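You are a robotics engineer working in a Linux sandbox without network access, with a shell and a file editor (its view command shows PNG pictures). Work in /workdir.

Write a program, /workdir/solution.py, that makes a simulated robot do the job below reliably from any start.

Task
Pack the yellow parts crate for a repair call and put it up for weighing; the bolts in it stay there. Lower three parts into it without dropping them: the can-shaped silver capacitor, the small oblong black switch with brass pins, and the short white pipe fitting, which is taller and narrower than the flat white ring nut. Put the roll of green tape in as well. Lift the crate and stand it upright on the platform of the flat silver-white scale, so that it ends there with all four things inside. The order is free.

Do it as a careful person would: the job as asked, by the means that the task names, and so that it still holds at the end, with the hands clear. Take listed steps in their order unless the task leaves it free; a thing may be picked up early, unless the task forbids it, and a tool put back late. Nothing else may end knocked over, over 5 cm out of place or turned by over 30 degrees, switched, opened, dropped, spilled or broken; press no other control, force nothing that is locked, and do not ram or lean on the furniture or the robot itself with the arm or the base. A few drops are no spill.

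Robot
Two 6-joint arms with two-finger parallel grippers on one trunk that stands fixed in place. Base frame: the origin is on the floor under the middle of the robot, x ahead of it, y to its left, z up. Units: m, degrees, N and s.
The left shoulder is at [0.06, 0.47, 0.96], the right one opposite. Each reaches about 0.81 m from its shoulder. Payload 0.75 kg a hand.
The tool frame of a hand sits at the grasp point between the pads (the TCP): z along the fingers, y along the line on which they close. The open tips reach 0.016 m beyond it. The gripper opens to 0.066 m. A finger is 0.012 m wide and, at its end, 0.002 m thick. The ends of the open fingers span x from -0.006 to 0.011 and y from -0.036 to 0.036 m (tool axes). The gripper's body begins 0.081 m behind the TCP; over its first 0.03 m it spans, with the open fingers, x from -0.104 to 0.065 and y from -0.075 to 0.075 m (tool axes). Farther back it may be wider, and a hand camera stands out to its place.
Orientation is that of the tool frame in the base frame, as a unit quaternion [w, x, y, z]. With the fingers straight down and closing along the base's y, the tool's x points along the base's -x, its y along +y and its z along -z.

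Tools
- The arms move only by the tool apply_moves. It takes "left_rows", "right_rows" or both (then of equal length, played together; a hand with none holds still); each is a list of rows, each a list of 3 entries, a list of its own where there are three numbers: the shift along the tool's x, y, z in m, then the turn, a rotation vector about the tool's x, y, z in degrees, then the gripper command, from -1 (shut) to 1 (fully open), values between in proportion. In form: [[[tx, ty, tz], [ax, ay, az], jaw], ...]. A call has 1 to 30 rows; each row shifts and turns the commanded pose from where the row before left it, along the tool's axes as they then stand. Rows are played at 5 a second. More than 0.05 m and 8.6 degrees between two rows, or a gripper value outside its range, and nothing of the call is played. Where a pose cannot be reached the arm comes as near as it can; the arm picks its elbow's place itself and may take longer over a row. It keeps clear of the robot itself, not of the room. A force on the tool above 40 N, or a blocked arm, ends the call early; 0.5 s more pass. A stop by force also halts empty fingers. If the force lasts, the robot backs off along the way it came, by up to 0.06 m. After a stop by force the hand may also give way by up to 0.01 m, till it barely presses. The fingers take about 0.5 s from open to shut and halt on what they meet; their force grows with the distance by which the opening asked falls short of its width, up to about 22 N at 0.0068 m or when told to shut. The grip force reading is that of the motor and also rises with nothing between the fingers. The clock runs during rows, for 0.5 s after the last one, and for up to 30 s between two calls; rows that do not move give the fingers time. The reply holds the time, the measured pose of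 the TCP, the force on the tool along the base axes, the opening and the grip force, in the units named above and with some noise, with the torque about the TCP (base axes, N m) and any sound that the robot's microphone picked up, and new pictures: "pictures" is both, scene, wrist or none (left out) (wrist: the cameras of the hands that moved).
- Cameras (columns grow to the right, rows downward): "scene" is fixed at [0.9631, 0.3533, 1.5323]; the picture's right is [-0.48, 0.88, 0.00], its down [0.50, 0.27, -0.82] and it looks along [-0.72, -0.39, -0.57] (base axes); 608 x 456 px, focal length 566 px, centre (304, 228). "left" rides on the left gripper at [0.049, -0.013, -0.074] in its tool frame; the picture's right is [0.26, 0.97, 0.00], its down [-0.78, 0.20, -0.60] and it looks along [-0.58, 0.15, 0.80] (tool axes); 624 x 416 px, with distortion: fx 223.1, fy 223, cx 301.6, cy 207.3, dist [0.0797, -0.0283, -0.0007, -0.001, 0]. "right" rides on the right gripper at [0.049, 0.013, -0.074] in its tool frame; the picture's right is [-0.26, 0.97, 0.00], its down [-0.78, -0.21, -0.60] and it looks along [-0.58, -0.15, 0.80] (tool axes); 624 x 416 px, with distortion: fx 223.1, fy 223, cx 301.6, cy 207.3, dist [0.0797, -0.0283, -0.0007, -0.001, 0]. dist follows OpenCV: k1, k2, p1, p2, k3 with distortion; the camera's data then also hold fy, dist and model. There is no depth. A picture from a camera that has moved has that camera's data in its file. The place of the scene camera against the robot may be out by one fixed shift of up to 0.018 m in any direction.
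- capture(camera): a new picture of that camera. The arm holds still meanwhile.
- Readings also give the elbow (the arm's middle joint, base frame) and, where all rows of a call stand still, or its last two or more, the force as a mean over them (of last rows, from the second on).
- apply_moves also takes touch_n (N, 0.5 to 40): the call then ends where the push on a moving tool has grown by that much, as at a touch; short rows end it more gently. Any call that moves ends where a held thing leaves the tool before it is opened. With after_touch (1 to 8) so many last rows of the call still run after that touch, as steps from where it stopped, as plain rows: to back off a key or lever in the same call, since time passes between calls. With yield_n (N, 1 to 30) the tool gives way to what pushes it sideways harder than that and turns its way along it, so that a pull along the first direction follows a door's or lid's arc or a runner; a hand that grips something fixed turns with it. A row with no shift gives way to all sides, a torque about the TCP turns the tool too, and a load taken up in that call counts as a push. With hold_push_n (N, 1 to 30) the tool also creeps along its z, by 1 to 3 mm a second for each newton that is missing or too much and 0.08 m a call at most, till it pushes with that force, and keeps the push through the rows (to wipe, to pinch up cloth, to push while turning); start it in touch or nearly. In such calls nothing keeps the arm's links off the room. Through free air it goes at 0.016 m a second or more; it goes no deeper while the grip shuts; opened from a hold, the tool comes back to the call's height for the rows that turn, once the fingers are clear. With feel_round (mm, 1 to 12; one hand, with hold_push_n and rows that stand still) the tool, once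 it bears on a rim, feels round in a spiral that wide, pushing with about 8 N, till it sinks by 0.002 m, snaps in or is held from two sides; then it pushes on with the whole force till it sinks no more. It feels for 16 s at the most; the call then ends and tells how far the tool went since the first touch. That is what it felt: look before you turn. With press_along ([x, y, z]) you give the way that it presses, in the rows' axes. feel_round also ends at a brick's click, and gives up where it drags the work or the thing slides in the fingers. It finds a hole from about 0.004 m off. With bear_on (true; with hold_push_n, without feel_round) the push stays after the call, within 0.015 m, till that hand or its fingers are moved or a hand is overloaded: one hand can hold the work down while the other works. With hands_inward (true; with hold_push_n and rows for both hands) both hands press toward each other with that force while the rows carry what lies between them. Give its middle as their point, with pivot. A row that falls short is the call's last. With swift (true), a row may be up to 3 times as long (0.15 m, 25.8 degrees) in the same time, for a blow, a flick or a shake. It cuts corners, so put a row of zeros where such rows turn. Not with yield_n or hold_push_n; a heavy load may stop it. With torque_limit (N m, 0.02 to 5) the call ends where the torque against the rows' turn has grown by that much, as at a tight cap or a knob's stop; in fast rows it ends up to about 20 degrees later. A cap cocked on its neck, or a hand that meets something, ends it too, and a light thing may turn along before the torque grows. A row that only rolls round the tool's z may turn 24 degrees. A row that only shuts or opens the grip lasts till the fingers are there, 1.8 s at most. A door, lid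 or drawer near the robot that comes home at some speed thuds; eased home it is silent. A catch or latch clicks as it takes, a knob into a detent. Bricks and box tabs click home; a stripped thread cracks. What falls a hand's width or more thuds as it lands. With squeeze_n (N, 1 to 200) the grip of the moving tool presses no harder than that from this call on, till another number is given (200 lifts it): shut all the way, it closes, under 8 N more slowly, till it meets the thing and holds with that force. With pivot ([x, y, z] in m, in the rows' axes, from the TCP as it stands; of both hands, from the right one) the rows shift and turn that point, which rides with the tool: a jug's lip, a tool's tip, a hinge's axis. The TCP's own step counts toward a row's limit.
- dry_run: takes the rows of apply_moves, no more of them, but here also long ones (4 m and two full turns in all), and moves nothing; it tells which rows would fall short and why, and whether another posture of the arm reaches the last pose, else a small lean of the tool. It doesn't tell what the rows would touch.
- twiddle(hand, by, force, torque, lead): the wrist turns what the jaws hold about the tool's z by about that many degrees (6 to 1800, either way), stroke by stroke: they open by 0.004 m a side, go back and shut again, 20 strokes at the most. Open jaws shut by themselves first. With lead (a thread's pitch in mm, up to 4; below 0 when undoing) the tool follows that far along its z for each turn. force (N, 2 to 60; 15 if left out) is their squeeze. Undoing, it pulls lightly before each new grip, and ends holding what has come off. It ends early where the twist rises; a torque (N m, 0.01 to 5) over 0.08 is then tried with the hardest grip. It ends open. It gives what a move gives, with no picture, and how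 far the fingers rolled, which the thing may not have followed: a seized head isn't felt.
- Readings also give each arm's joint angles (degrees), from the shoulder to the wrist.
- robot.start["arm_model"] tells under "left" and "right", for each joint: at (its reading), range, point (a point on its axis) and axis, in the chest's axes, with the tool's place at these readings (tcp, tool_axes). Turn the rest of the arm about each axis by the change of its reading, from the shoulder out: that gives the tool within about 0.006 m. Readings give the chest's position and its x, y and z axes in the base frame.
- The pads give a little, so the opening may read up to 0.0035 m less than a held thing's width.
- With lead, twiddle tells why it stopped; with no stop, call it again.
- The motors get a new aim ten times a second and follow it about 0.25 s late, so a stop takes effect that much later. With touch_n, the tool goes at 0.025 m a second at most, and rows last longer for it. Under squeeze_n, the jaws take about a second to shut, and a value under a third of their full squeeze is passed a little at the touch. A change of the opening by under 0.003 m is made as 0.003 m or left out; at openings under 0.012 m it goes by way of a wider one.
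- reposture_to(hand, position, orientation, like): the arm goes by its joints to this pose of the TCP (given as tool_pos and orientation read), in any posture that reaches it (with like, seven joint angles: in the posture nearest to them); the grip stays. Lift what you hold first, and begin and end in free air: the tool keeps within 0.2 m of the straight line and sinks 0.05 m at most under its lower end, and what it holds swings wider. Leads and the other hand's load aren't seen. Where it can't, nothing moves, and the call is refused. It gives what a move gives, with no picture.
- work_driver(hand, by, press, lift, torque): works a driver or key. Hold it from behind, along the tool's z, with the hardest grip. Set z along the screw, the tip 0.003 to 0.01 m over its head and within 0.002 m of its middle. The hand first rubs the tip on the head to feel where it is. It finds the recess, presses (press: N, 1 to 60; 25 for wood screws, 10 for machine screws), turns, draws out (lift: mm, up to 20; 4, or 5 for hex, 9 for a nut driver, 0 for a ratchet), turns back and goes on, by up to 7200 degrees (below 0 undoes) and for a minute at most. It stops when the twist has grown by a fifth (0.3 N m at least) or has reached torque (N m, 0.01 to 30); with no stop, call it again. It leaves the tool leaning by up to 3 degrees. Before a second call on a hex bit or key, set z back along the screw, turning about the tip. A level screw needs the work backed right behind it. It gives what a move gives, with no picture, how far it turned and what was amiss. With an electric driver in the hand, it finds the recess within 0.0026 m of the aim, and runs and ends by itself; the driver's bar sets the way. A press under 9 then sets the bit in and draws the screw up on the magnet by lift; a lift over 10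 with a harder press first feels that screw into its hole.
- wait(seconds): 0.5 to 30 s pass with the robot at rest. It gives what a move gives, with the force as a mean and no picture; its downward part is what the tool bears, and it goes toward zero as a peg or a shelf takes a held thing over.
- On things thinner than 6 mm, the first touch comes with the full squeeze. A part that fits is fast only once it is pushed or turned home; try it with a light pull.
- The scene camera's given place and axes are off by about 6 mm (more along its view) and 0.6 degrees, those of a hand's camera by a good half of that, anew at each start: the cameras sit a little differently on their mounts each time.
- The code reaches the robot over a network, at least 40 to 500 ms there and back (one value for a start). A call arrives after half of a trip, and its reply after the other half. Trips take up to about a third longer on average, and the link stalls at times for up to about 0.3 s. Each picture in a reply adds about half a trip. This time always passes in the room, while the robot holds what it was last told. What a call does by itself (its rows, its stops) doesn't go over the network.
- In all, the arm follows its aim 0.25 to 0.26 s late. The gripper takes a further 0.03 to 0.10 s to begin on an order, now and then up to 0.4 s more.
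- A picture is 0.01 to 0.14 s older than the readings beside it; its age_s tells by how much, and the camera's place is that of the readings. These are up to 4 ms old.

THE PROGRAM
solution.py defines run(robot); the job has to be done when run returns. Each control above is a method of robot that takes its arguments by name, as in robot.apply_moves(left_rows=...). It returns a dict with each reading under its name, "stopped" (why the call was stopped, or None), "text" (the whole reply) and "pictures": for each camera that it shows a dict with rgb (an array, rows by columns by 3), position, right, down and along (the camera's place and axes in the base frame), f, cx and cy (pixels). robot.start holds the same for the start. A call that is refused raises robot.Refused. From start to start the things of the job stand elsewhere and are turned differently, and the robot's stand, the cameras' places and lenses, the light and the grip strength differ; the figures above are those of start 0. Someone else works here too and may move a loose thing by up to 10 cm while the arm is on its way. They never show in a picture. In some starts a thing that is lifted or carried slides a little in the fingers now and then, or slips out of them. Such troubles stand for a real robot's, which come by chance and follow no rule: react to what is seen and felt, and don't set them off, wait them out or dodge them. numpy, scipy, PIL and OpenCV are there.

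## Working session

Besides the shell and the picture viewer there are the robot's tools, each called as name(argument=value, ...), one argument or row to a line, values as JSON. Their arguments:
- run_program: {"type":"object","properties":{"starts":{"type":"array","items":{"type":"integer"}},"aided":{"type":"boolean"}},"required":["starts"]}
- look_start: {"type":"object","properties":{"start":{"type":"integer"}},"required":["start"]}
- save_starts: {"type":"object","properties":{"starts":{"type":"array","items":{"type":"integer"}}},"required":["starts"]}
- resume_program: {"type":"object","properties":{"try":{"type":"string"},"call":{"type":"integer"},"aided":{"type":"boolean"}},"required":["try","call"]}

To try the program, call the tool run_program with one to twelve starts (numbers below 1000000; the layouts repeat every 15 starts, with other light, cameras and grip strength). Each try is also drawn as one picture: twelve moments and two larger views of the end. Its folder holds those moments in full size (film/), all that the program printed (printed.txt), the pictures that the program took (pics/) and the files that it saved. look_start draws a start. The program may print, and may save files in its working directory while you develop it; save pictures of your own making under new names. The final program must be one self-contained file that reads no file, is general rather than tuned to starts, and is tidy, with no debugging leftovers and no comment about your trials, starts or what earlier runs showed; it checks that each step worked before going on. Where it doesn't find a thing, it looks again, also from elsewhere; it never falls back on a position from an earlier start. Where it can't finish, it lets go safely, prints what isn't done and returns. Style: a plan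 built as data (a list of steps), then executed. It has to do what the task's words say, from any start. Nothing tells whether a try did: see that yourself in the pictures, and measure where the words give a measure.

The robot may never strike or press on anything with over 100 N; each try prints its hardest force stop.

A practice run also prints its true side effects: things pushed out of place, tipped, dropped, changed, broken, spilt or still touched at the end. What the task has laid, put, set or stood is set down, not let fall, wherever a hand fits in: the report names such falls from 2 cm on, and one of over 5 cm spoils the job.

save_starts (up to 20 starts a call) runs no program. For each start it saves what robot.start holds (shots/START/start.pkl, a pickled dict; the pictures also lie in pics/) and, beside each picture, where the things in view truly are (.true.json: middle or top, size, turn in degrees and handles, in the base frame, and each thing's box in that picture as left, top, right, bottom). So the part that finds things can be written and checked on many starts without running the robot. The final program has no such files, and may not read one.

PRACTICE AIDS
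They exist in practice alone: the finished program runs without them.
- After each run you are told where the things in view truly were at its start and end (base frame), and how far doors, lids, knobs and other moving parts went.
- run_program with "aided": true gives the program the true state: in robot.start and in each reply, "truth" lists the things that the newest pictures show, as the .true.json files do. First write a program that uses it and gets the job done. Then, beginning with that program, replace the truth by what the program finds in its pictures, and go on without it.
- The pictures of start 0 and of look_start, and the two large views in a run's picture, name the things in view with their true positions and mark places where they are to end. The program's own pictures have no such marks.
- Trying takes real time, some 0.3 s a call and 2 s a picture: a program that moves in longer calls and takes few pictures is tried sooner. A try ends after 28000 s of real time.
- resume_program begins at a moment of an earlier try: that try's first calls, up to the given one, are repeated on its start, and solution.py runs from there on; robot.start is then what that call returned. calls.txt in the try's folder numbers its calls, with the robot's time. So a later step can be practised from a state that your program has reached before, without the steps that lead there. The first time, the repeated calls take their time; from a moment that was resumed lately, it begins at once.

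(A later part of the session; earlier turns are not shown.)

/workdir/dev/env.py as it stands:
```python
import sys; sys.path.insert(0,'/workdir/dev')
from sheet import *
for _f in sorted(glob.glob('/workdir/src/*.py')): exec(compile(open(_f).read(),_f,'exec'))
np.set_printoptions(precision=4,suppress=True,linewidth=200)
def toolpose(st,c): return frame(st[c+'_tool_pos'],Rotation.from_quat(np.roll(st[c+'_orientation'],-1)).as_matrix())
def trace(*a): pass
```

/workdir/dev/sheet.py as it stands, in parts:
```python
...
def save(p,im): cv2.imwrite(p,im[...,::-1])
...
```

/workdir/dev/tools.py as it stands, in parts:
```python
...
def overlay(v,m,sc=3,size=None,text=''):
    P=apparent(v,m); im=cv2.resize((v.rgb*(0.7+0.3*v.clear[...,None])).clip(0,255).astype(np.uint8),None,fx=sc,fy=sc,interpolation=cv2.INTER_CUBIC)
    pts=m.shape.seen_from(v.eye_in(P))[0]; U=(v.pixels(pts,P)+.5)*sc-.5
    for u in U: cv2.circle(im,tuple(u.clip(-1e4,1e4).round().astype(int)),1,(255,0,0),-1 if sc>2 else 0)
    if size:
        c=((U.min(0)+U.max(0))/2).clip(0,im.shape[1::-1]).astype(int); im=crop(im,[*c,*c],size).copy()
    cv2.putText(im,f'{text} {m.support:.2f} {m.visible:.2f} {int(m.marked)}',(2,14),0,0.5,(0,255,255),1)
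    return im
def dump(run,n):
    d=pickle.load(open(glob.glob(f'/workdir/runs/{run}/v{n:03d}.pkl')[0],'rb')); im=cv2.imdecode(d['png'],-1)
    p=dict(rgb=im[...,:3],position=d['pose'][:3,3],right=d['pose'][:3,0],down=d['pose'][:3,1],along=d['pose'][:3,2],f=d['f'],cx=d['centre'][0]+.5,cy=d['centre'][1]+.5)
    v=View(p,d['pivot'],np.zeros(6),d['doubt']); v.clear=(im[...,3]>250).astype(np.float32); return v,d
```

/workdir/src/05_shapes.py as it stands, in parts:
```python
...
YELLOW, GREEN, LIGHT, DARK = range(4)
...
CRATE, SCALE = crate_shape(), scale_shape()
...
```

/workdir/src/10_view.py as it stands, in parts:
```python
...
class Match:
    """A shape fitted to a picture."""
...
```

run_program(
  starts=[60,61,62,63,65,67,68,72],
)

```text
start 60: the program ran to its end; ended at 298 s after 120 calls; force stops 0; side effects: none; picture: runs/015_start60/film.png
truly, at the start (base frame, m): run capacitor middle [0.375, 0.168, 0.909], turned -57.0 degrees; parts bin middle [0.37, 0.0, 0.922], turned 0.0 degrees; pressure switch middle [0.427, 0.279, 0.873], turned -99.0 degrees; union tailpiece middle [0.411, -0.318, 0.881], turned 115.0 degrees; insulating tape middle [0.413, -0.18, 0.869], turned -8.0 degrees; kitchen scale pan top [0.55, 0.018, 0.878], turned 0.0 degrees; hex bolt middle [0.343, -0.066, 0.869], turned -18.0 degrees; hex bolt middle [0.34, 0.063, 0.869], turned 13.0 degrees; hex bolt middle [0.346, -0.026, 0.869], turned 2.0 degrees; hex bolt middle [0.341, 0.023, 0.869], turned -10.0 degrees; hex bolt middle [0.395, 0.065, 0.869], turned 24.0 degrees; hex bolt middle [0.401, -0.072, 0.869], turned -4.0 degrees; hex bolt middle [0.392, -0.023, 0.869], turned 2.0 degrees; kitchen scale middle [0.55, 0.0, 0.869], turned 0.0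 degrees; kitchen scale tare button middle [0.605, -0.086, 0.879], slid to -0.0 (shut 0.0, open 0.002)
truly, at the end (base frame, m): run capacitor middle [0.546, 0.108, 0.931], turned 91.0 degrees; parts bin middle [0.532, 0.021, 0.94], turned -11.0 degrees; pressure switch middle [0.551, 0.036, 0.904], turned 171.0 degrees; union tailpiece middle [0.492, -0.046, 0.903], turned 93.0 degrees; insulating tape middle [0.56, -0.025, 0.896], turned -41.0 degrees
truly, parts that move: kitchen scale tare button slides from 0 (shut) to 2 (open) mm: -0 at the start, -0 to -0 on the way, -0 at the end
in place? [-180.3  -19.9  -18.     0.     0.     0.3] 150.8
in place? [-19.3   2.    0.    0.    0.  -10.4] 8.2
The packed crate stands on the scale.

start 61: the program ran to its end; ended at 315 s after 153 calls; force stops 0; side effects: none; picture: runs/015_start61/film.png
truly, at the start (base frame, m): run capacitor middle [0.415, 0.216, 0.909], turned -41.0 degrees; parts bin middle [0.352, -0.032, 0.922], turned -4.0 degrees; pressure switch middle [0.492, 0.162, 0.873], turned 111.0 degrees; union tailpiece middle [0.472, -0.382, 0.881], turned 125.0 degrees; insulating tape middle [0.337, -0.36, 0.869], turned -178.0 degrees; kitchen scale pan top [0.55, -0.032, 0.878], turned 0.0 degrees; hex bolt middle [0.32, -0.095, 0.869], turned -22.0 degrees; hex bolt middle [0.378, -0.106, 0.869], turned -8.0 degrees; hex bolt middle [0.326, -0.056, 0.869], turned -2.0 degrees; hex bolt middle [0.373, -0.056, 0.869], turned -2.0 degrees; hex bolt middle [0.325, -0.007, 0.869], turned -14.0 degrees; hex bolt middle [0.38, -0.018, 0.869], turned -9.0 degrees; hex bolt middle [0.327, 0.033, 0.869], turned 8.0 degrees; long nut driver middle [0.548, 0.437, 0.871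], turned -90.0 degrees; hex bolt middle [0.382, 0.031, 0.869], turned 20.0 degrees; kitchen scale middle [0.55, -0.05, 0.869], turned 0.0 degrees
truly, at the end (base frame, m): run capacitor middle [0.553, 0.043, 0.931], turned 44.0 degrees; parts bin middle [0.534, -0.026, 0.94], turned -9.0 degrees; pressure switch middle [0.558, -0.031, 0.898], turned -4.0 degrees; union tailpiece middle [0.526, -0.073, 0.914], turned 127.0 degrees; insulating tape middle [0.556, -0.101, 0.891], turned 173.0 degrees; kitchen scale pan top [0.55, -0.032, 0.878], turned 0.0 degrees; long nut driver middle [0.548, 0.437, 0.871], turned -90.0 degrees; hex bolt middle [0.497, -0.088, 0.887], turned -28.0 degrees
truly, parts that move: kitchen scale tare button slides from 0 (shut) to 2 (open) mm: -0 at the start, -0 to -0 on the way, -0 at the end; upper puller jaw turns from -6 (shut) to 28 (open) degrees: 19.3 at the start, 19.3 to 19.3 on the way, 19.3 at the end; puller spindle slides from -60 (shut) to 2 (open) mm: 0 at the start, 0 to 0 on the way, 0 at the end; front puller jaw turns from -6 (shut) to 28 (open) degrees: -1.2 at the start, -1.2 to -1.2 on the way, -1.2 at the end; puller screw turns from -14400 (shut) to 480 (open) degrees: -0 at the start, -0 to -0 on the way, -0 at the end
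in place? [-201.7    0.1  -18.     0.     0.    -3.9] 179.1
in place? [-16.5   8.7   4.6   2.1   3.8  -9.9] 5.6
TROUBLE stand the crate on the scale: the crate does not stand where it should
in place? [-17.1   9.1   2.6   1.5   3.1  -9.7] 6.0
in place? [-18.    7.4   5.    1.8   3.4  -9.9] 7.1
TROUBLE stand the crate on the scale: the crate does not stand where it should
in place? [-18.3   7.7   0.    0.    0.   -9.3] 6.4
The packed crate stands on the scale.

start 62: the program ran to its end; ended at 312 s after 130 calls; force stops 0; side effects: none; picture: runs/015_start62/film.png
truly, at the start (base frame, m): run capacitor middle [0.379, 0.166, 0.909], turned 30.0 degrees; parts bin middle [0.354, -0.056, 0.922], turned -13.0 degrees; pressure switch middle [0.45, 0.254, 0.873], turned 36.0 degrees; union tailpiece middle [0.421, -0.388, 0.881], turned -52.0 degrees; insulating tape middle [0.37, -0.243, 0.869], turned 28.0 degrees; kitchen scale pan top [0.55, -0.032, 0.878], turned 0.0 degrees; hex bolt middle [0.313, -0.114, 0.869], turned -30.0 degrees; hex bolt middle [0.369, -0.133, 0.869], turned -17.0 degrees; hex bolt middle [0.339, 0.012, 0.869], turned 0.0 degrees; hex bolt middle [0.325, -0.076, 0.869], turned -10.0 degrees; hex bolt middle [0.371, -0.083, 0.869], turned -11.0 degrees; hex bolt middle [0.331, -0.027, 0.869], turned -23.0 degrees; hex bolt middle [0.392, 0.002, 0.869], turned 11.0 degrees; hex bolt middle [0.383, -0.046, 0.869], turned -18.0 degrees; kitchen scale middle [0.55, -0.05, 0.869], turned 0.0 degrees; kitchen scale tare button middle [0.605, -0.136, 0.879], slid to -0.0 (shut 0.0, open 0.002)
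truly, at the end (base frame, m): run capacitor middle [0.546, 0.059, 0.935], turned 106.0 degrees; parts bin middle [0.532, -0.026, 0.94], turned -10.0 degrees; pressure switch middle [0.554, -0.019, 0.898], turned 169.0 degrees; union tailpiece middle [0.522, -0.074, 0.914], turned -70.0 degrees; insulating tape middle [0.551, -0.104, 0.891], turned -20.0 degrees; kitchen scale pan top [0.55, -0.032, 0.878], turned 0.0 degrees; hex bolt middle [0.493, -0.089, 0.887], turned -34.0 degrees
truly, parts that move: kitchen scale tare button slides from 0 (shut) to 2 (open) mm: -0 at the start, -0 to -0 on the way, -0 at the end
TROUBLE put the tape into the crate: the fingers missed the tape
in place? [-197.4  -25.1  -18.     0.     0.   -12.5] 179.5
in place? [-18.5   4.2   0.    0.    0.   -9.7] 6.7
The packed crate stands on the scale.

start 63: the program ran to its end; ended at 258 s after 125 calls; force stops 0; side effects: none; picture: runs/015_start63/film.png
truly, at the start (base frame, m): run capacitor middle [0.36, 0.114, 0.909], turned -131.0 degrees; parts bin middle [0.37, -0.05, 0.922], turned 0.0 degrees; pressure switch middle [0.477, 0.253, 0.873], turned 149.0 degrees; union tailpiece middle [0.511, -0.322, 0.881], turned -20.0 degrees; insulating tape middle [0.355, -0.351, 0.869], turned -2.0 degrees; kitchen scale pan top [0.55, -0.032, 0.878], turned 0.0 degrees; hex bolt middle [0.343, -0.115, 0.869], turned -18.0 degrees; hex bolt middle [0.402, -0.122, 0.869], turned -4.0 degrees; hex bolt middle [0.346, -0.076, 0.869], turned 2.0 degrees; hex bolt middle [0.392, -0.072, 0.869], turned 2.0 degrees; hex bolt middle [0.341, -0.027, 0.869], turned -10.0 degrees; hex bolt middle [0.397, -0.034, 0.869], turned -5.0 degrees; hex bolt middle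 [0.34, 0.013, 0.869], turned 13.0 degrees; long nut driver middle [0.548, 0.437, 0.871], turned -90.0 degrees; hex bolt middle [0.395, 0.015, 0.869], turned 24.0 degrees; kitchen scale middle [0.55, -0.05, 0.869], turned 0.0 degrees
truly, at the end (base frame, m): run capacitor middle [0.587, 0.007, 0.931], turned -71.0 degrees; parts bin middle [0.533, -0.026, 0.94], turned -8.0 degrees; pressure switch middle [0.545, -0.028, 0.897], turned 155.0 degrees; union tailpiece middle [0.512, -0.07, 0.915], turned -33.0 degrees; insulating tape middle [0.54, -0.102, 0.895], turned 4.0 degrees; kitchen scale pan top [0.55, -0.032, 0.878], turned 0.0 degrees; long nut driver middle [0.548, 0.437, 0.871], turned -90.0 degrees; hex bolt middle [0.489, -0.095, 0.887], turned -50.0 degrees
truly, parts that move: kitchen scale tare button slides from 0 (shut) to 2 (open) mm: -0 at the start, -0 to -0 on the way, -0 at the end; shaft seal box lid turns from 0 (shut) to 150 (open) degrees: -0 at the start, -0 to -0 on the way, -0 at the end; upper puller jaw turns from -6 (shut) to 28 (open) degrees: 19.3 at the start, 19.3 to 19.3 on the way, 19.3 at the end; puller spindle slides from -60 (shut) to 2 (open) mm: 0 at the start, 0 to 0 on the way, 0 at the end; front puller jaw turns from -6 (shut) to 28 (open) degrees: -1.2 at the start, -1.2 to -1.2 on the way, -1.2 at the end
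in place? [-179.3  -17.4  -18.     0.     0.    -0.3] 150.8
in place? [-17.2   6.7   0.    0.    0.   -8.9] 4.4
The packed crate stands on the scale.

start 65: the program ran to its end; ended at 427 s after 231 calls; force stops 0; side effects: none; picture: runs/015_start65/film.png
truly, at the start (base frame, m): run capacitor middle [0.402, 0.085, 0.909], turned 65.0 degrees; parts bin middle [0.37, -0.1, 0.922], turned 0.0 degrees; pressure switch middle [0.534, 0.169, 0.873], turned 12.0 degrees; union tailpiece middle [0.427, -0.294, 0.881], turned -42.0 degrees; insulating tape middle [0.311, -0.398, 0.869], turned 48.0 degrees; kitchen scale pan top [0.55, -0.082, 0.878], turned 0.0 degrees; hex bolt middle [0.343, -0.165, 0.869], turned -18.0 degrees; hex bolt middle [0.346, -0.126, 0.869], turned 2.0 degrees; hex bolt middle [0.402, -0.172, 0.869], turned -4.0 degrees; hex bolt middle [0.392, -0.122, 0.869], turned 2.0 degrees; hex bolt middle [0.341, -0.077, 0.869], turned -10.0 degrees; hex bolt middle [0.397, -0.084, 0.869], turned -5.0 degrees; hex bolt middle [0.34, -0.037, 0.869], turned 13.0 degrees; hex bolt middle [0.395, -0.035, 0.869], turned 24.0 degrees; long nut driver middle [0.548, 0.387, 0.871], turned -90.0 degrees; kitchen scale middle [0.55, -0.1, 0.869], turned 0.0 degrees
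truly, at the end (base frame, m): run capacitor middle [0.497, -0.085, 0.908], turned -27.0 degrees; parts bin middle [0.522, -0.048, 0.94], turned 4.0 degrees; pressure switch middle [0.558, -0.098, 0.895], turned 33.0 degrees; union tailpiece middle [0.533, -0.12, 0.916], turned 32.0 degrees; insulating tape middle [0.559, -0.033, 0.891], turned 35.0 degrees; kitchen scale pan top [0.55, -0.082, 0.878], turned 0.0 degrees; long nut driver middle [0.548, 0.387, 0.871], turned -90.0 degrees; steel parts dish middle [0.45, 0.74, 0.881], turned -90.0 degrees; rubber mallet middle [0.65, 0.67, 0.889], turned -86.0 degrees; pump seal plate middle [0.678, -0.345, 0.894], turned -105.0 degrees; kitchen scale tare button middle [0.605, -0.186, 0.879], slid to -0.0 (shut 0.0, open 0.002)
truly, parts that move: kitchen scale tare button slides from 0 (shut) to 2 (open) mm: -0 at the start, -0 to -0 on the way, -0 at the end; shaft seal box lid turns from 0 (shut) to 150 (open) degrees: -0 at the start, -0 to -0 on the way, -0 at the end
TROUBLE put the tape into the crate: the tape is not where it was
in place? [-178.6  -15.7  -18.     0.     0.    -0.4] 150.2
TROUBLE stand the crate on the scale: the crate does not follow the hands
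in place? [-19.7  -3.3  11.1  -7.6   0.5  -7.9] 3.8
TROUBLE stand the crate on the scale: the crate does not follow the hands
in place? [ -9.2  13.8  23.9 -10.4   1.5   2.8] -11.4
TROUBLE stand the crate on the scale: a hand does not have the crate's wall
in place? [-21.5  -1.4  17.6  -8.8  -0.5  -2.4] -3.6
TROUBLE stand the crate on the scale: the crate does not follow the hands
Not done: stand the crate on the scale

start 67: the program ran to its end; ended at 266 s after 121 calls; force stops 0; side effects: none; picture: runs/015_start67/film.png
truly, at the start (base frame, m): run capacitor middle [0.405, 0.273, 0.909], turned -108.0 degrees; parts bin middle [0.365, -0.061, 0.922], turned 0.0 degrees; pressure switch middle [0.516, 0.262, 0.873], turned 179.0 degrees; union tailpiece middle [0.514, -0.258, 0.881], turned 101.0 degrees; insulating tape middle [0.331, -0.365, 0.869], turned -13.0 degrees; kitchen scale pan top [0.55, -0.032, 0.878], turned 0.0 degrees; hex bolt middle [0.338, -0.126, 0.869], turned -18.0 degrees; hex bolt middle [0.341, -0.087, 0.869], turned 2.0 degrees; hex bolt middle [0.335, 0.002, 0.869], turned 12.0 degrees; hex bolt middle [0.336, -0.038, 0.869], turned -10.0 degrees; hex bolt middle [0.396, -0.133, 0.869], turned -4.0 degrees; hex bolt middle [0.387, -0.084, 0.869], turned 2.0 degrees; hex bolt middle [0.39, 0.004, 0.869], turned 24.0 degrees; hex bolt middle [0.392, -0.045, 0.869], turned -5.0 degrees; kitchen scale middle [0.55, -0.05, 0.869], turned 0.0 degrees
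truly, at the end (base frame, m): run capacitor middle [0.535, 0.017, 0.931], turned 143.0 degrees; parts bin middle [0.534, -0.025, 0.94], turned -9.0 degrees; pressure switch middle [0.539, -0.025, 0.895], turned 172.0 degrees; union tailpiece middle [0.521, -0.092, 0.92], turned 67.0 degrees; insulating tape middle [0.548, -0.103, 0.895], turned -30.0 degrees; kitchen scale pan top [0.549, -0.033, 0.878], turned -1.0 degrees; long nut driver middle [0.548, 0.437, 0.871], turned -90.0 degrees
truly, parts that move: kitchen scale tare button slides from 0 (shut) to 2 (open) mm: -0 at the start, -0 to -0 on the way, -0 at the end; shaft seal box lid turns from 0 (shut) to 150 (open) degrees: -0 at the start, -0 to -0 on the way, -0 at the end; repair kit box lid turns from 0 (shut) to 150 (open) degrees: -0 at the start, -0 to -0 on the way, -0 at the end; upper puller jaw turns from -6 (shut) to 28 (open) degrees: 19.3 at the start, 19.3 to 19.3 on the way, 19.3 at the end; front puller jaw turns from -6 (shut) to 28 (open) degrees: -1.2 at the start, -1.2 to -1.2 on the way, -1.2 at the end; puller spindle slides from -60 (shut) to 2 (open) mm: 0 at the start, 0 to 0 on the way, 0 at the end
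in place? [-186.5  -27.8  -18.     0.     0.    -0.4] 158.1
in place? [-17.4   8.6   0.    0.    0.   -9.6] 6.1
The packed crate stands on the scale.

start 68: the program ran to its end; ended at 298 s after 129 calls; force stops 0; side effects: none; picture: runs/015_start68/film.png
truly, at the start (base frame, m): run capacitor middle [0.307, 0.121, 0.909], turned 92.0 degrees; parts bin middle [0.37, -0.05, 0.922], turned 0.0 degrees; pressure switch middle [0.431, 0.191, 0.873], turned -59.0 degrees; union tailpiece middle [0.499, -0.305, 0.881], turned -10.0 degrees; insulating tape middle [0.362, -0.353, 0.869], turned 136.0 degrees; kitchen scale pan top [0.55, -0.032, 0.878], turned 0.0 degrees; hex bolt middle [0.343, -0.115, 0.869], turned -18.0 degrees; hex bolt middle [0.346, -0.076, 0.869], turned 2.0 degrees; hex bolt middle [0.402, -0.122, 0.869], turned -4.0 degrees; hex bolt middle [0.341, -0.027, 0.869], turned -10.0 degrees; hex bolt middle [0.392, -0.072, 0.869], turned 2.0 degrees; hex bolt middle [0.34, 0.013, 0.869], turned 13.0 degrees; hex bolt middle [0.397, -0.034, 0.869], turned -5.0 degrees; long nut driver middle [0.548, 0.437, 0.871], turned -90.0 degrees; kitchen scale middle [0.55, -0.05, 0.869], turned 0.0 degrees
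truly, at the end (base frame, m): run capacitor middle [0.534, 0.013, 0.931], turned 45.0 degrees; parts bin middle [0.531, -0.026, 0.94], turned -9.0 degrees; pressure switch middle [0.553, -0.042, 0.895], turned -8.0 degrees; union tailpiece middle [0.516, -0.096, 0.918], turned -14.0 degrees; insulating tape middle [0.55, -0.104, 0.891], turned 146.0 degrees; hex bolt middle [0.494, -0.086, 0.887], turned -28.0 degrees
truly, parts that move: kitchen scale tare button slides from 0 (shut) to 2 (open) mm: -0 at the start, -0 to -0 on the way, -0 at the end
TROUBLE put the switch into the crate: the switch is not where it was
in place? [-179.   -20.8  -18.     0.     0.     0.4] 149.4
in place? [-18.1   4.5   0.    0.    0.   -9.1] 5.4
The packed crate stands on the scale.

start 72: the program ran to its end; ended at 244 s after 122 calls; force stops 0; side effects: none; picture: runs/015_start72/film.png
truly, at the start (base frame, m): run capacitor middle [0.35, 0.165, 0.909], turned 157.0 degrees; parts bin middle [0.37, -0.05, 0.922], turned 0.0 degrees; pressure switch middle [0.561, 0.139, 0.873], turned -90.0 degrees; union tailpiece middle [0.483, -0.393, 0.881], turned 65.0 degrees; insulating tape middle [0.334, -0.263, 0.869], turned -32.0 degrees; kitchen scale pan top [0.55, -0.032, 0.878], turned 0.0 degrees; hex bolt middle [0.343, -0.116, 0.869], turned -18.0 degrees; hex bolt middle [0.401, -0.122, 0.869], turned -4.0 degrees; hex bolt middle [0.346, -0.076, 0.869], turned 2.0 degrees; hex bolt middle [0.392, -0.073, 0.869], turned 2.0 degrees; hex bolt middle [0.341, -0.027, 0.869], turned -10.0 degrees; hex bolt middle [0.397, -0.034, 0.869], turned -5.0 degrees; hex bolt middle [0.34, 0.013, 0.869], turned 13.0 degrees; hex bolt middle [0.395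, 0.015, 0.869], turned 24.0 degrees; long nut driver middle [0.548, 0.437, 0.871], turned -90.0 degrees; kitchen scale middle [0.55, -0.05, 0.869], turned 0.0 degrees
truly, at the end (base frame, m): run capacitor middle [0.582, 0.007, 0.931], turned 160.0 degrees; parts bin middle [0.531, -0.025, 0.94], turned -9.0 degrees; pressure switch middle [0.522, -0.025, 0.895], turned 174.0 degrees; union tailpiece middle [0.524, -0.075, 0.914], turned 47.0 degrees; insulating tape middle [0.551, -0.107, 0.891], turned -77.0 degrees; kitchen scale pan top [0.55, -0.032, 0.878], turned 0.0 degrees; hex bolt middle [0.493, -0.086, 0.887], turned -28.0 degrees
truly, parts that move: kitchen scale tare button slides from 0 (shut) to 2 (open) mm: -0 at the start, -0 to -0 on the way, -0 at the end; shaft seal box lid turns from 0 (shut) to 150 (open) degrees: -0 at the start, -0 to -0 on the way, -0 at the end; repair kit box lid turns from 0 (shut) to 150 (open) degrees: -0 at the start, -0 to -0 on the way, -0 at the end; bearing box lid turns from 0 (shut) to 150 (open) degrees: -0 at the start, -0 to -0 on the way, -0 at the end; upper puller jaw turns from -6 (shut) to 28 (open) degrees: 19.3 at the start, 19.3 to 19.3 on the way, 19.3 at the end; front puller jaw turns from -6 (shut) to 28 (open) degrees: -1.2 at the start, -1.2 to -1.2 on the way, -1.2 at the end
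in place? [-176.1  -20.9  -18.     0.     0.    -0.1] 147.3
in place? [-17.1   5.2   0.    0.    0.   -9.1] 4.5
The packed crate stands on the scale.
```

```bash
cd /workdir && grep -n "STEP stand" runs/015_start65/log.txt; awk '/STEP stand/{f=1} f' runs/015_start65/log.txt | sed 's/  */ /g; s/array//g; s/np.float64//g' | cut -c1-200
```

```text
78:STEP stand the crate on the scale
STEP stand the crate on the scale
 49 watch 0.99/1.00/1 [ 0.368 -0.099 0.859] 0 d [ 0 1 -1 1 0 0] c [0. 0. 0. 0. 0. 0.] e [ 4.6 -5.1 -9.4 -0.5 0.8 1. ]
 50 watch 0.99/1.00/1 [ 0.368 -0.101 0.86 ] 0 d [ 0 -1 0 0 0 0] c [0. 0. 0. 0. 0. 0.] e [ 4.6 -5.1 -9.4 -0.5 0.8 1. ]
 51 scale 1.00/1.00/1 [ 0.546 -0.101 0.86 ] 1 d [0 0 0 0 0 0] c [0. 0. 0. 0. 0. 0.] e [ 4.6 -5.1 -9.4 -0.5 0.8 1. ]
in place? [-178.6 -15.7 -18. 0. 0. -0.4] 150.2
pinch 8.8 [-0.018 0.005] [((0.044), 43), ((-0.058), 35)]
 52 watch 0.98/0.83/1 [ 0.368 -0.1 0.86 ] 0 d [0 0 0 0 0 0] c [0. 0. 0. 0. 0. 0.] e [ 4.6 -5.1 -9.4 -0.5 0.8 1. ]
 53 crate 0.79/0.42/1 [ 0.368 -0.1 0.86 ] 0 d [0 0 0 0 0 0] c [-3.1 -0.8 -2.2 0.1 -0.4 -0.6] e [-1.5 -2.8 -6.5 3. -1.7 -0.6]
 54 crate 0.81/0.49/1 [ 0.368 -0.1 0.86 ] 0 d [0 0 0 0 0 0] c [-4.1 1.8 -4.5 -0.1 0.3 -0.2] e [-1.9 0.5 -0.7 -0.9 -2.4 -1. ]
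 55 watch 0.98/0.72/1 [ 0.368 -0.1 0.86 ] 0 d [0 0 0 0 0 0] c [0. 0. 0. 0. 0. 0.] e [ 4.6 -5.1 -9.4 -0.5 0.8 1. ]
gaps [0.003, 0.0027]
hands [([ 0.3, -1. , -5.3, 0.1, 0.7, 0.6]), ([-0.1, -0.7, -5.1, -0.6, 1.1, -0.7])] [0.0027, 0.0027]
hands [([-2.5, 0. , 1.2, 0.1, 0.4, 0.2]), ([-2.6, -0.6, -0.3, 0. , 0.5, 0.1])] [0.0027, 0.0027]
 56 watch 0.99/0.76/1 [ 0.359 -0.079 0.903] -8 d [-4 1 -2 0 3 1] c [0. 0. 0. 0. 0. 0.] e [ 4.6 -5.1 -9.4 -0.5 0.8 1. ]
 57 scale 1.00/1.00/1 [ 0.546 -0.101 0.86 ] 1 d [0 0 0 0 0 0] c [0. 0. 0. 0. 0. 0.] e [ 4.6 -5.1 -9.4 -0.5 0.8 1. ]
crate off [-7.6 1.4 -1.8 0.5 3.8 1.1]
hands [([ 1.8, 0.4, -0.1, 0.1, 0.1, -0.1]), ([ 1.5, -0.1, 0.2, -0.3, -0.3, 0. ])] [0.0027, 0.0027]
 58 watch 1.00/0.78/1 [ 0.368 -0.079 0.904] -9 d [ 0 1 -1 0 1 0] c [0. 0. 0. 0. 0. 0.] e [ 4.6 -5.1 -9.4 -0.5 0.8 1. ]
 59 scale 1.00/1.00/1 [ 0.546 -0.101 0.86 ] 1 d [0 0 0 0 0 0] c [0. 0. 0. 0. 0. 0.] e [ 4.6 -5.1 -9.4 -0.5 0.8 1. ]
crate off [ 1.4 0.6 -0.8 -0. 0.4 0.1]
hands [([ 2. , -1.4, 1. , 0. , -0.2, -0.4]), ([ 3.5, -2.4, 0.5, 0.2, -0.1, -0.7])] [0.0027, 0.0027]
 60 watch 0.96/0.73/1 [ 0.533 -0.086 0.906] -9 d [ 2 -6 0 -5 -1 1] c [0. 0. 0. 0. 0. 0.] e [ 4.6 -5.1 -9.4 -0.5 0.8 1. ]
crate off [ 4.7 -8.1 1. -5.1 -1. 0. ]
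hands [([-0.6, -0.5, -1.6, 0.1, 0. , -0.3]), ([ 1.4, -0. , -0.6, -0.2, 0.1, 0.3])] [0.0027, 0.0027]
 61 watch 0.99/0.61/1 [ 0.527 -0.078 0.903] -9 d [-2 1 -1 -2 2 1] c [0. 0. 0. 0. 0. 0.] e [ 4.6 -5.1 -9.4 -0.5 0.8 1. ]
crate off [-1.4 0.4 -2.2 -2.1 1.8 0.6]
hands [([ 0.1, -1.3, -11.5, 0.5, 0.9, -0.1]), ([ 0.1, -1.3, -2.4, -0.2, 0.2, 0.4])] [0.003, 0.0027]
 62 watch 0.95/0.61/1 [ 0.525 -0.085 0.881] -9 d [-2 -6 -1 -3 1 1] c [0. 0. 0. 0. 0. 0.] e [ 4.6 -5.1 -9.4 -0.5 0.8 1. ]
crate off [-2.7 -6.6 -8.8 -2.9 1.9 0.8]
hands [([-1.9, 1.2, 6.2, -0.9, -0.5, 0. ]), ([-1.8, 2.2, 6.5, 0.7, -0.2, -0.2])] [0.0027, 0.0027]
 63 watch 0.80/0.68/1 [ 0.526 -0.078 0.897] -10 d [-1 -1 -1 -3 -1 -1] c [0. 0. 0. 0. 0. 0.] e [ 4.6 -5.1 -9.4 -0.5 0.8 1. ]
crate off [-2.1 -0.1 6.8 -2.6 -0.9 -1.1]
hands [([-3.3, 5.9, 4.9, -2.7, -1.2, -0.8]), ([-4.9, 6.3, 2.2, -2. , -0.8, -0.5])] [0.0027, 0.0027]
 64 watch 0.92/0.68/1 [ 0.524 -0.08 0.895] -9 d [-2 -2 0 -1 2 1] c [0. 0. 0. 0. 0. 0.] e [ 4.6 -5.1 -9.4 -0.5 0.8 1. ]
crate off [-4.4 -1.7 4.7 -3.8 0.8 -0. ]
hands [([ -4.5, 6.4, -11.2, -1.6, 0.9, 0.4]), ([-2.4, 3.8, 5.4, 0.3, -0.8, 1.2])] [0.0027, 0.0027]
 65 watch 0.75/0.67/1 [ 0.526 -0.079 0.887] -10 d [ 2 -6 -1 -3 -2 -1] c [0. 0. 0. 0. 0. 0.] e [ 4.6 -5.1 -9.4 -0.5 0.8 1. ]
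crate off [-2. -0.9 -3.1 -3.6 -1.5 -0.3]
TROUBLE stand the crate on the scale: the crate does not follow the hands
hands [([-4.5, 5.2, 10.7, -3.7, -1.4, 0.1]), ([-2.3, 4.4, 17.2, 0.7, -2.3, 0.9])] [0.0027, 0.003]
 66 watch 0.93/0.59/1 [ 0.526 -0.088 0.891] -7 d [ 0 -11 -2 -7 3 2] c [0. 0. 0. 0. 0. 0.] e [ 4.6 -5.1 -9.4 -0.5 0.8 1. ]
 67 watch 0.85/1.00/1 [ 0.526 -0.088 0.891] -7 d [0 0 0 0 0 0] c [0. 0. 0. 0. 0. 0.] e [ 4.6 -5.1 -9.4 -0.5 0.8 1. ]
 68 watch 0.86/1.00/1 [ 0.527 -0.086 0.889] -7 d [ 0 1 -2 0 0 0] c [0. 0. 0. 0. 0. 0.] e [ 4.6 -5.1 -9.4 -0.5 0.8 1. ]
in place? [-19.7 -3.3 11.1 -7.6 0.5 -7.9] 3.8
pinch 9.1 [0. 0.03] [((0.058), 43), ((-0.058), 27)]
 69 watch 0.91/0.75/1 [ 0.526 -0.086 0.889] -7 d [0 0 0 0 0 0] c [0. 0. 0. 0. 0. 0.] e [ 4.6 -5.1 -9.4 -0.5 0.8 1. ]
 70 crate 0.45/0.31/1 [ 0.526 -0.086 0.889] -7 d [0 0 0 0 0 0] c [ 1.5 -1.2 1.4 -1.3 1.8 1.9] e [-3.7 -2.9 -7. 3.1 -2.1 -1.2]
 71 crate 0.92/0.49/1 [ 0.526 -0.086 0.889] -7 d [0 0 0 0 0 0] c [ 2.3 -0.7 -5.9 -0. -0.3 1.5] e [-4.8 1.9 -4.2 -1. -2.2 -1.1]
 72 watch 0.95/0.72/1 [ 0.526 -0.087 0.889] -7 d [0 0 0 0 0 0] c [0. 0. 0. 0. 0. 0.] e [ 4.6 -5.1 -9.4 -0.5 0.8 1. ]
gaps [0.0027, 0.0027]
hands [([ 0.5, -0. , -4.2, -0.1, 0.1, -0.5]), ([ 1.8, -0.4, -1.7, -0.8, 0.1, -0.3])] [0.0027, 0.0027]
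hands [([-0. , -0.4, -8.3, 0.7, 1. , 0.3]), ([-1. , 0.1, -1.2, 0.3, 0.3, -0.5])] [0.0027, 0.0027]
 73 watch 0.87/0.66/1 [ 0.521 -0.056 0.898] 0 d [-4 -3 -1 -5 0 0] c [0. 0. 0. 0. 0. 0.] e [ 4.6 -5.1 -9.4 -0.5 0.8 1. ]
crate off [-5.3 -2.7 -6.7 -4.4 0.8 -0.2]
hands [([-1.6, 1.3, 2.2, -0.1, -0. , -0.2]), ([ 0.5, 0.6, 2.6, 0.2, -0. , 0.4])] [0.0027, 0.0027]
 74 watch 0.78/0.57/1 [ 0.526 -0.053 0.907] 0 d [ 0 -1 -1 -3 0 0] c [0. 0. 0. 0. 0. 0.] e [ 4.6 -5.1 -9.4 -0.5 0.8 1. ]
crate off [-0.8 -0.2 1.7 -3.1 0.4 -0.3]
hands [([-3.5, 1.3, 1.3, -0.8, -0.5, 0.2]), ([-2.8, 2.4, 2.6, 0.2, -0.3, 0.6])] [0.0027, 0.0027]
 75 watch 0.75/0.53/1 [ 0.547 -0.052 0.907] 1 d [ 4 -1 -1 -3 -2 0] c [0. 0. 0. 0. 0. 0.] e [ 4.6 -5.1 -9.4 -0.5 0.8 1. ]
crate off [ 1.5 1. 2.2 -3.6 -2.9 0.4]
hands [([-5. , 9. , -8.2, -3. , -2.4, 0.5]), ([-3. , 7.4, 3. , -2.5, -2.7, 0.4])] [0.0027, 0.0027]
 76 watch 0.72/0.52/1 [ 0.557 -0.047 0.905] 1 d [ 10 3 0 -10 -5 -1] c [0. 0. 0. 0. 0. 0.] e [ 4.6 -5.1 -9.4 -0.5 0.8 1. ]
crate off [ 10.9 6. -0.2 -12.9 -7.2 -0. ]
hands [([ -5.1, 31.5, -12.1, -13.4, -7.6, -0.2]), ([ -2.9, 28.3, 9. , -11.1, -6.6, 0.2])] [0.0027, 0.0027]
 77 watch 0.71/0.55/1 [ 0.559 -0.051 0.908] 2 d [ 3 -3 0 -1 -2 0] c [0. 0. 0. 0. 0. 0.] e [ 4.6 -5.1 -9.4 -0.5 0.8 1. ]
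crate off [ 12.7 2. 2.6 -13.7 -8.8 0.1]
hands [([ -7.7, 29.5, -20.5, -13.9, -8.2, 0.2]), ([ -3.8, 23.8, 10.2, -12.3, -8. , 0.4])] [0.0027, 0.003]
 78 watch 0.72/0.54/1 [ 0.557 -0.055 0.905] 2 d [ 1 -3 0 -2 -1 0] c [0. 0. 0. 0. 0. 0.] e [ 4.6 -5.1 -9.4 -0.5 0.8 1. ]
crate off [ 11.6 -2.2 -0.1 -14.6 -8.9 0.5]
TROUBLE stand the crate on the scale: the crate does not follow the hands
hands [([-20.8, 32. , 11.4, -14.7, -9. , -1. ]), ([-19.2, 26.5, 42. , -12.7, -8.3, -0.9])] [0.0027, 0.003]
 79 watch 0.65/0.52/1 [ 0.552 -0.066 0.906] 3 d [ -3 -11 -1 -7 0 0] c [0. 0. 0. 0. 0. 0.] e [ 4.6 -5.1 -9.4 -0.5 0.8 1. ]
 80 watch2 0.65/0.52/1 [ 0.552 -0.066 0.906] 3 d [ -3 -11 -1 -7 0 0] c [0. 0. 0. 0. 0. 0.] e [ 4.6 -5.1 -9.4 -0.5 0.8 1. ]
 81 watch 0.45/1.00/1 [ 0.552 -0.063 0.906] 3 d [0 3 0 0 0 0] c [0. 0. 0. 0. 0. 0.] e [ 4.6 -5.1 -9.4 -0.5 0.8 1. ]
 82 watch2 0.64/1.00/1 [ 0.539 -0.058 0.906] -177 d [ -13 9 0 14 -33 -175] c [0. 0. 0. 0. 0. 0.] e [ 4.6 -5.1 -9.4 -0.5 0.8 1. ]
 83 watch 0.77/1.00/1 [ 0.537 -0.069 0.902] 3 d [ -2 -11 -4 -10 1 1] c [0. 0. 0. 0. 0. 0.] e [ 4.6 -5.1 -9.4 -0.5 0.8 1. ]
in place? [ -9.2 13.8 23.9 -10.4 1.5 2.8] -11.4
pinch 9.1 [0. 0.03] [((0.058), 45), ((-0.058), 25)]
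 84 watch 0.72/0.72/1 [ 0.535 -0.069 0.902] 4 d [-2 0 0 0 0 1] c [0. 0. 0. 0. 0. 0.] e [ 4.6 -5.1 -9.4 -0.5 0.8 1. ]
 85 crate 0.60/0.38/1 [ 0.535 -0.069 0.902] 4 d [0 0 0 0 0 0] c [-2.6 0.5 6.1 -1. 0.3 -1.2] e [-1.7 -3.3 -4.5 1.8 -0.4 0.7]
 86 crate 0.75/0.47/1 [ 0.535 -0.069 0.902] 4 d [0 0 0 0 0 0] c [-3.4 -0.1 3.3 0.4 1.5 -0.2] e [-2. 1. -8.1 -1.1 -2.4 0.4]
 87 watch 0.72/0.71/1 [ 0.535 -0.069 0.902] 4 d [0 0 0 0 0 0] c [0. 0. 0. 0. 0. 0.] e [ 4.6 -5.1 -9.4 -0.5 0.8 1. ]
gaps [0.0027, 0.0]
TROUBLE stand the crate on the scale: a hand does not have the crate's wall
hands [([ 2.4, 1.1, 16.5, -1.6, -0.9, 0. ]), ([ 2.6, 0.1, 28.1, 1.9, -2.6, -0.8])] [0.0027, 0.0]
 88 watch 0.80/0.60/1 [ 0.524 -0.075 0.899] -1 d [-18 -6 -1 1 1 -5] c [0. 0. 0. 0. 0. 0.] e [ 4.6 -5.1 -9.4 -0.5 0.8 1. ]
 89 watch 0.63/1.00/1 [ 0.525 -0.074 0.899] -1 d [0 1 0 0 0 0] c [0. 0. 0. 0. 0. 0.] e [ 4.6 -5.1 -9.4 -0.5 0.8 1. ]
 90 watch2 0.63/1.00/1 [ 0.525 -0.074 0.899] -1 d [0 1 0 0 0 0] c [0. 0. 0. 0. 0. 0.] e [ 4.6 -5.1 -9.4 -0.5 0.8 1. ]
 91 watch 0.83/1.00/1 [ 0.525 -0.085 0.896] -2 d [ 0 -10 -3 -10 0 0] c [0. 0. 0. 0. 0. 0.] e [ 4.6 -5.1 -9.4 -0.5 0.8 1. ]
in place? [-21.5 -1.4 17.6 -8.8 -0.5 -2.4] -3.6
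pinch 9.1 [0. 0.03] [((0.058), 44), ((-0.058), 26)]
 92 watch 0.93/0.74/1 [ 0.524 -0.085 0.896] -2 d [0 0 0 0 0 0] c [0. 0. 0. 0. 0. 0.] e [ 4.6 -5.1 -9.4 -0.5 0.8 1. ]
 93 crate 0.45/0.38/1 [ 0.524 -0.085 0.896] -2 d [0 0 0 0 0 0] c [-0.1 -2.1 -1.6 -1.7 -0.9 0.4] e [-3.5 -2.2 1.3 0.8 -0.1 -0.5]
 94 crate 0.75/0.38/1 [ 0.524 -0.085 0.896] -2 d [0 0 0 0 0 0] c [ 0.3 0.3 -3.2 -0.2 -1.4 -0.1] e [-4.3 0.7 -3.8 -0.6 -0.9 0.2]
 95 watch 0.94/0.71/1 [ 0.524 -0.085 0.896] -2 d [0 0 0 0 0 0] c [0. 0. 0. 0. 0. 0.] e [ 4.6 -5.1 -9.4 -0.5 0.8 1. ]
gaps [0.0027, 0.0027]
hands [([-1.1, -0.8, -1.4, -0.3, -0.2, -0.9]), ([ 0.8, -1.2, 3.4, 0. , -0.5, -0.2])] [0.0027, 0.0027]
hands [([ -0.4, -0.3, -11.2, 1.2, 0.6, 0.3]), ([-1.4, 1.2, -0.6, 0.5, 0. , -0.2])] [0.0027, 0.0027]
 96 watch 0.89/0.67/1 [ 0.524 -0.06 0.896] 1 d [ 1 -9 -2 -7 -1 0] c [0. 0. 0. 0. 0. 0.] e [ 4.6 -5.1 -9.4 -0.5 0.8 1. ]
crate off [ 0.1 -6.4 -8.7 -6.5 -0.7 -0. ]
hands [([-0.7, -0.1, 3.6, -0.3, 0.1, -0.7]), ([ 1.4, -1. , 4.5, -0. , 0.1, 0.1])] [0.0027, 0.0027]
 97 watch 0.76/0.55/1 [ 0.525 -0.055 0.908] 0 d [ 2 -1 -1 -4 0 0] c [0. 0. 0. 0. 0. 0.] e [ 4.6 -5.1 -9.4 -0.5 0.8 1. ]
crate off [ 1.5 -2.1 3.3 -4.2 -0.3 -0.6]
hands [([-1.4, 3.3, 0.2, -2.8, -0.7, -0.3]), ([-1.9, 3.4, 5.7, 0.7, -0.7, 0.2])] [0.0027, 0.0027]
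 98 watch 0.75/0.52/1 [ 0.524 -0.056 0.91 ] 1 d [ 0 -4 -1 -4 -1 0] c [0. 0. 0. 0. 0. 0.] e [ 4.6 -5.1 -9.4 -0.5 0.8 1. ]
crate off [-0.1 -2.8 4.6 -4.6 -1.5 0.2]
hands [([ -5.7, 8.3, -16.3, -2. , -0.4, 0.8]), ([-1.7, 6.1, 5.1, 1.1, -0.1, 0.2])] [0.0027, 0.0027]
 99 watch 0.81/0.50/1 [ 0.523 -0.051 0.9 ] 2 d [ 2 -5 -1 -2 -1 1] c [0. 0. 0. 0. 0. 0.] e [ 4.6 -5.1 -9.4 -0.5 0.8 1. ]
crate off [-0.8 1.9 -5. -2.8 -1.3 1.3]
TROUBLE stand the crate on the scale: the crate does not follow the hands
hands [([-2.7, 5.6, 20.8, -2.6, -1.3, -0. ]), ([-2.5, 5.3, 27.1, -0.4, -1.4, 0.2])] [0.0027, 0.0027]
100 watch 0.75/0.52/1 [ 0.519 -0.054 0.899] 5 d [-4 -6 -1 4 1 3] c [0. 0. 0. 0. 0. 0.] e [ 4.6 -5.1 -9.4 -0.5 0.8 1. ]
101 watch 0.63/1.00/1 [ 0.519 -0.053 0.899] 5 d [0 1 0 0 0 0] c [0. 0. 0. 0. 0. 0.] e [ 4.6 -5.1 -9.4 -0.5 0.8 1. ]
102 watch2 0.63/1.00/1 [ 0.519 -0.053 0.899] 5 d [0 1 0 0 0 0] c [0. 0. 0. 0. 0. 0.] e [ 4.6 -5.1 -9.4 -0.5 0.8 1. ]
Not done: stand the crate on the scale
```

View /workdir/runs/015_start65/film.png

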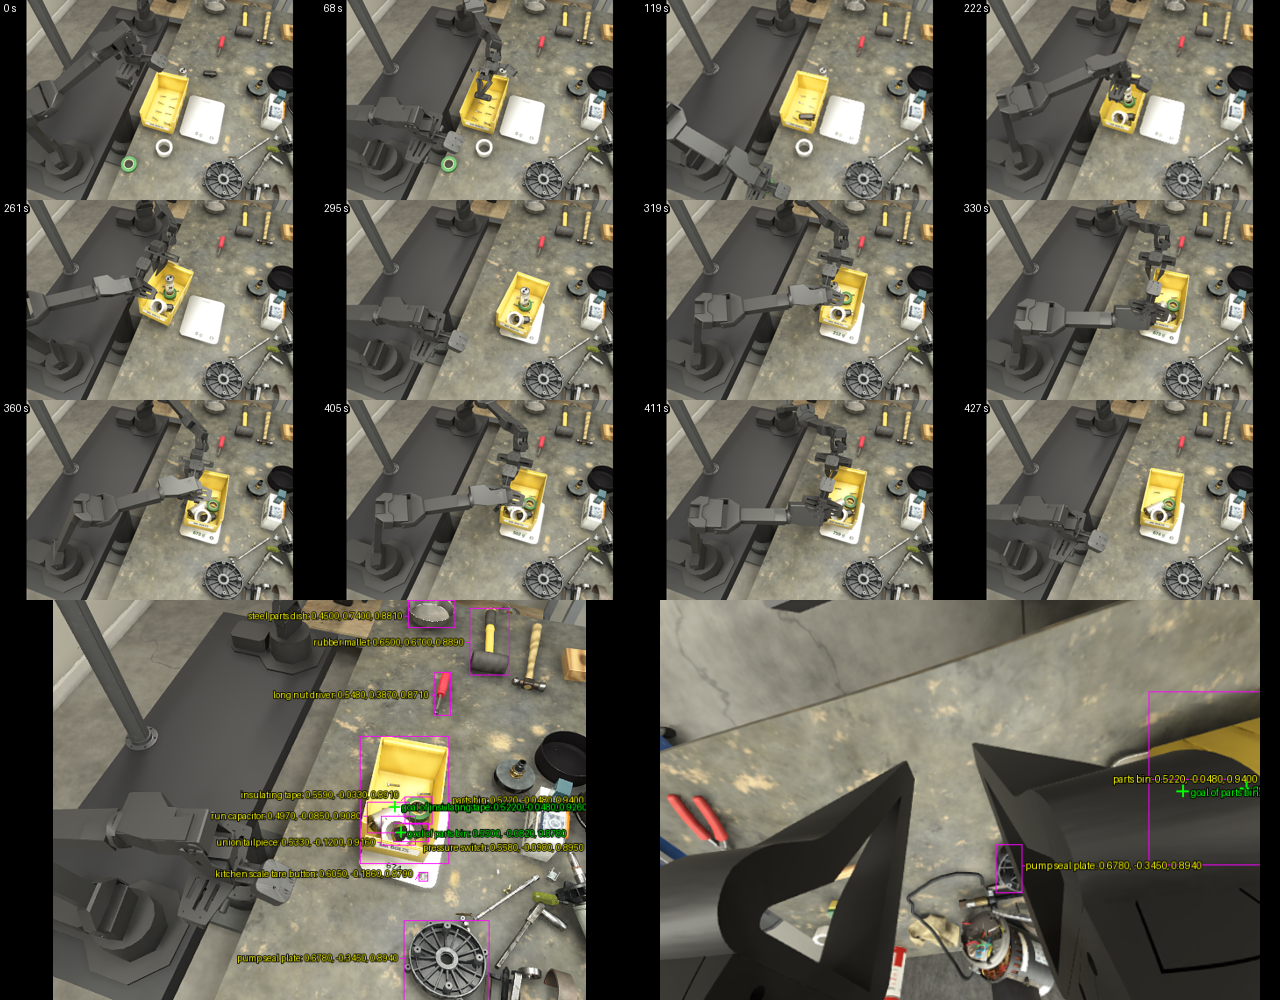

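```bash
cd /workdir/dev && export OPENBLAS_NUM_THREADS=1 && cat > t34.py <<'EOF'
from tools import *
ims=[]
for r,n in [('015_start65',k) for k in (58,60,62,68)]+[('015_start61',int(x)) for x in sys.argv[1:]]:
    v,d=dump(r,n); m=Match(CRATE,d['found']); a=overlay(v,m,2,440,f'{r[4:]} {n}')
    v.rgb=np.dstack([v.tones[...,YELLOW]*100+30]*3); b=overlay(v,m,2,440)
    ims.append(np.vstack([a,b]))
save('a.png',np.hstack(ims))
EOF
python3 t34.py; awk '/STEP stand/{f=1} f' ../runs/015_start61/log.txt | sed 's/  */ /g; s/array//g; s/np.float64//g; s/ c .0. 0. 0. 0. 0. 0.. e.*//' | cut -c1-200 | head -36
```

```text
STEP stand the crate on the scale
 42 watch 0.88/1.00/1 [ 0.351 -0.035 0.86 ] -4 d [0 0 0 0 0 0]
 43 watch 0.88/1.00/1 [ 0.352 -0.035 0.86 ] -4 d [0 0 0 0 0 0]
 44 scale 0.83/1.00/1 [ 0.553 -0.054 0.86 ] 0 d [0 0 0 0 0 0]
in place? [-201.7 0.1 -18. 0. 0. -3.9] 179.1
pinch 8.2 [-0.018 0.005] [((0.043), 35), ((-0.058), 35)]
 45 watch 0.89/1.00/1 [ 0.351 -0.035 0.86 ] -4 d [0 1 0 0 0 0]
 46 crate 0.75/0.42/1 [ 0.351 -0.035 0.86 ] -4 d [0 0 0 0 0 0] c [-3.9 1.3 -2. -0.2 -0.3 -0.1] e [ 1.1 -3.1 -0.8 0.4 1.3 2.9]
 47 crate 0.83/0.46/1 [ 0.351 -0.035 0.86 ] -4 d [0 0 0 0 0 0] c [-1.3 1.5 -0.4 -0.3 0. -1.4] e [-3. -0.1 1. 1.9 0.1 -1.7]
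 48 watch 0.86/0.84/1 [ 0.351 -0.035 0.86 ] -4 d [0 0 0 0 0 0]
gaps [0.0027, 0.0027]
hands [([-0.4, -0.1, -7.6, 0.7, 1. , 0.7]), ([ 0. , -0.8, -7.4, -0.9, 1.1, -0.9])] [0.0027, 0.0027]
hands [([-1.9, -0.6, -0.4, 0.1, 0.3, 0.3]), ([-1. , -1.2, 0.3, -0. , 0.4, 0.2])] [0.0027, 0.0027]
 49 watch 0.99/0.86/1 [ 0.346 -0.033 0.905] -9 d [-1 -3 0 0 4 1]
 50 scale 0.98/1.00/1 [ 0.553 -0.054 0.86 ] 0 d [0 0 0 0 0 0]
crate off [-3.2 -3. -0.1 0. 4.3 0.8]
hands [([ 2.9, 0.5, 3.4, -0. , 0. , -0.1]), ([ 1.3, 1.8, 2.8, 0.1, 0.1, -0.6])] [0.0027, 0.0027]
 51 watch 1.00/0.85/1 [ 0.538 -0.029 0.908] -11 d [1 2 0 1 1 0]
crate off [ 3. 2.3 3.2 1.2 0.9 -0.7]
hands [([-0.4, -1.5, -4.6, 0.2, 0.5, -0. ]), ([-0.2, -1.4, -3.1, -0.4, 0.6, 0.5])] [0.0027, 0.0027]
 52 watch 0.91/0.85/1 [ 0.532 -0.032 0.885] -11 d [-1 1 0 0 1 -1]
crate off [-2.8 -0.6 -4.9 0.3 1.2 -0.4]
hands [([-0.4, -0.2, -3.2, 0. , 0.5, -0.2]), ([-0.6, -0.1, -3.1, -0.1, 0.5, -0.2])] [0.0027, 0.0027]
 53 watch 0.89/0.86/1 [ 0.533 -0.031 0.886] -10 d [0 0 0 0 0 0]
crate off [-1.7 -0.1 -4.4 0.1 0.6 -0.1]
hands [([ 2.1, 1. , 10.8, -0.5, -1.1, 0.4]), ([ 3.2, 0.9, 9.2, 0.5, -1.1, 0.1])] [0.0027, 0.0027]
 54 watch 0.93/0.86/1 [ 0.538 -0.029 0.885] -10 d [-1 1 -1 2 4 0]
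 55 watch 0.88/1.00/1 [ 0.537 -0.027 0.883] -10 d [-1 1 -2 1 1 0]
in place? [-16.5 8.7 4.6 2.1 3.8 -9.9] 5.6
TROUBLE stand the crate on the scale: the crate does not stand where it should
 56 watch 0.88/1.00/1 [ 0.537 -0.027 0.883] -10 d [0 0 0 0 0 0]
 57 watch 0.91/1.00/1 [ 0.536 -0.027 0.881] -10 d [-1 0 -2 -1 -1 0]
in place? [-17.1 9.1 2.6 1.5 3.1 -9.7] 6.0
pinch 11.5 [-0.018 0.005] [((0.044), 39), ((-0.058), 36)]
 58 watch 0.91/0.94/1 [ 0.536 -0.027 0.881] -10 d [0 0 0 0 0 0]
 59 crate 0.84/0.40/1 [ 0.536 -0.027 0.881] -10 d [0 0 0 0 0 0] c [ 7.9 -4.9 5.4 1.3 2. -0.9] e [-2.3 -1.4 -2.2 0.2 1. 2.8]Traceback (most recent call last):
  File "/workdir/dev/t34.py", line 4, in <module>
    v,d=dump(r,n); m=Match(CRATE,d['found']); a=overlay(v,m,2,440,f'{r[4:]} {n}')
                                                ~~~~~~~^^^^^^^^^^^^^^^^^^^^^^^^^^
  File "/workdir/dev/tools.py", line 11, in overlay
    P=apparent(v,m); im=cv2.resize((v.rgb*(0.7+0.3*v.clear[...,None])).clip(0,255).astype(np.uint8),None,fx=sc,fy=sc,interpolation=cv2.INTER_CUBIC)
  File "/workdir/dev/tools.py", line 9, in apparent
    def apparent(v,m): return frame(v.pivot)@inverse(nudged(frame(v.pivot),m.correction))@m.pose
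                                                     ~~~~~~^^^^^^^^^^^^^^^^^^^^^^^^^^^^^
  File "/workdir/src/00_head.py", line 56, in nudged
    return frame(pose[..., :3, 3] + change[..., :3], spin(*change[..., 3:].T) @ pose[..., :3, :3])
                                    ~~~~~~^^^^^^^^^
TypeError: tuple indices must be integers or slices, not tuple
```

```bash
cd /workdir/dev && export OPENBLAS_NUM_THREADS=1 && sed -i "s/Match(CRATE,d\['found'\])/Match(CRATE,d['found'],np.zeros(6))/" t34.py && python3 t34.py 55 && echo ok
```

```text
ok
```

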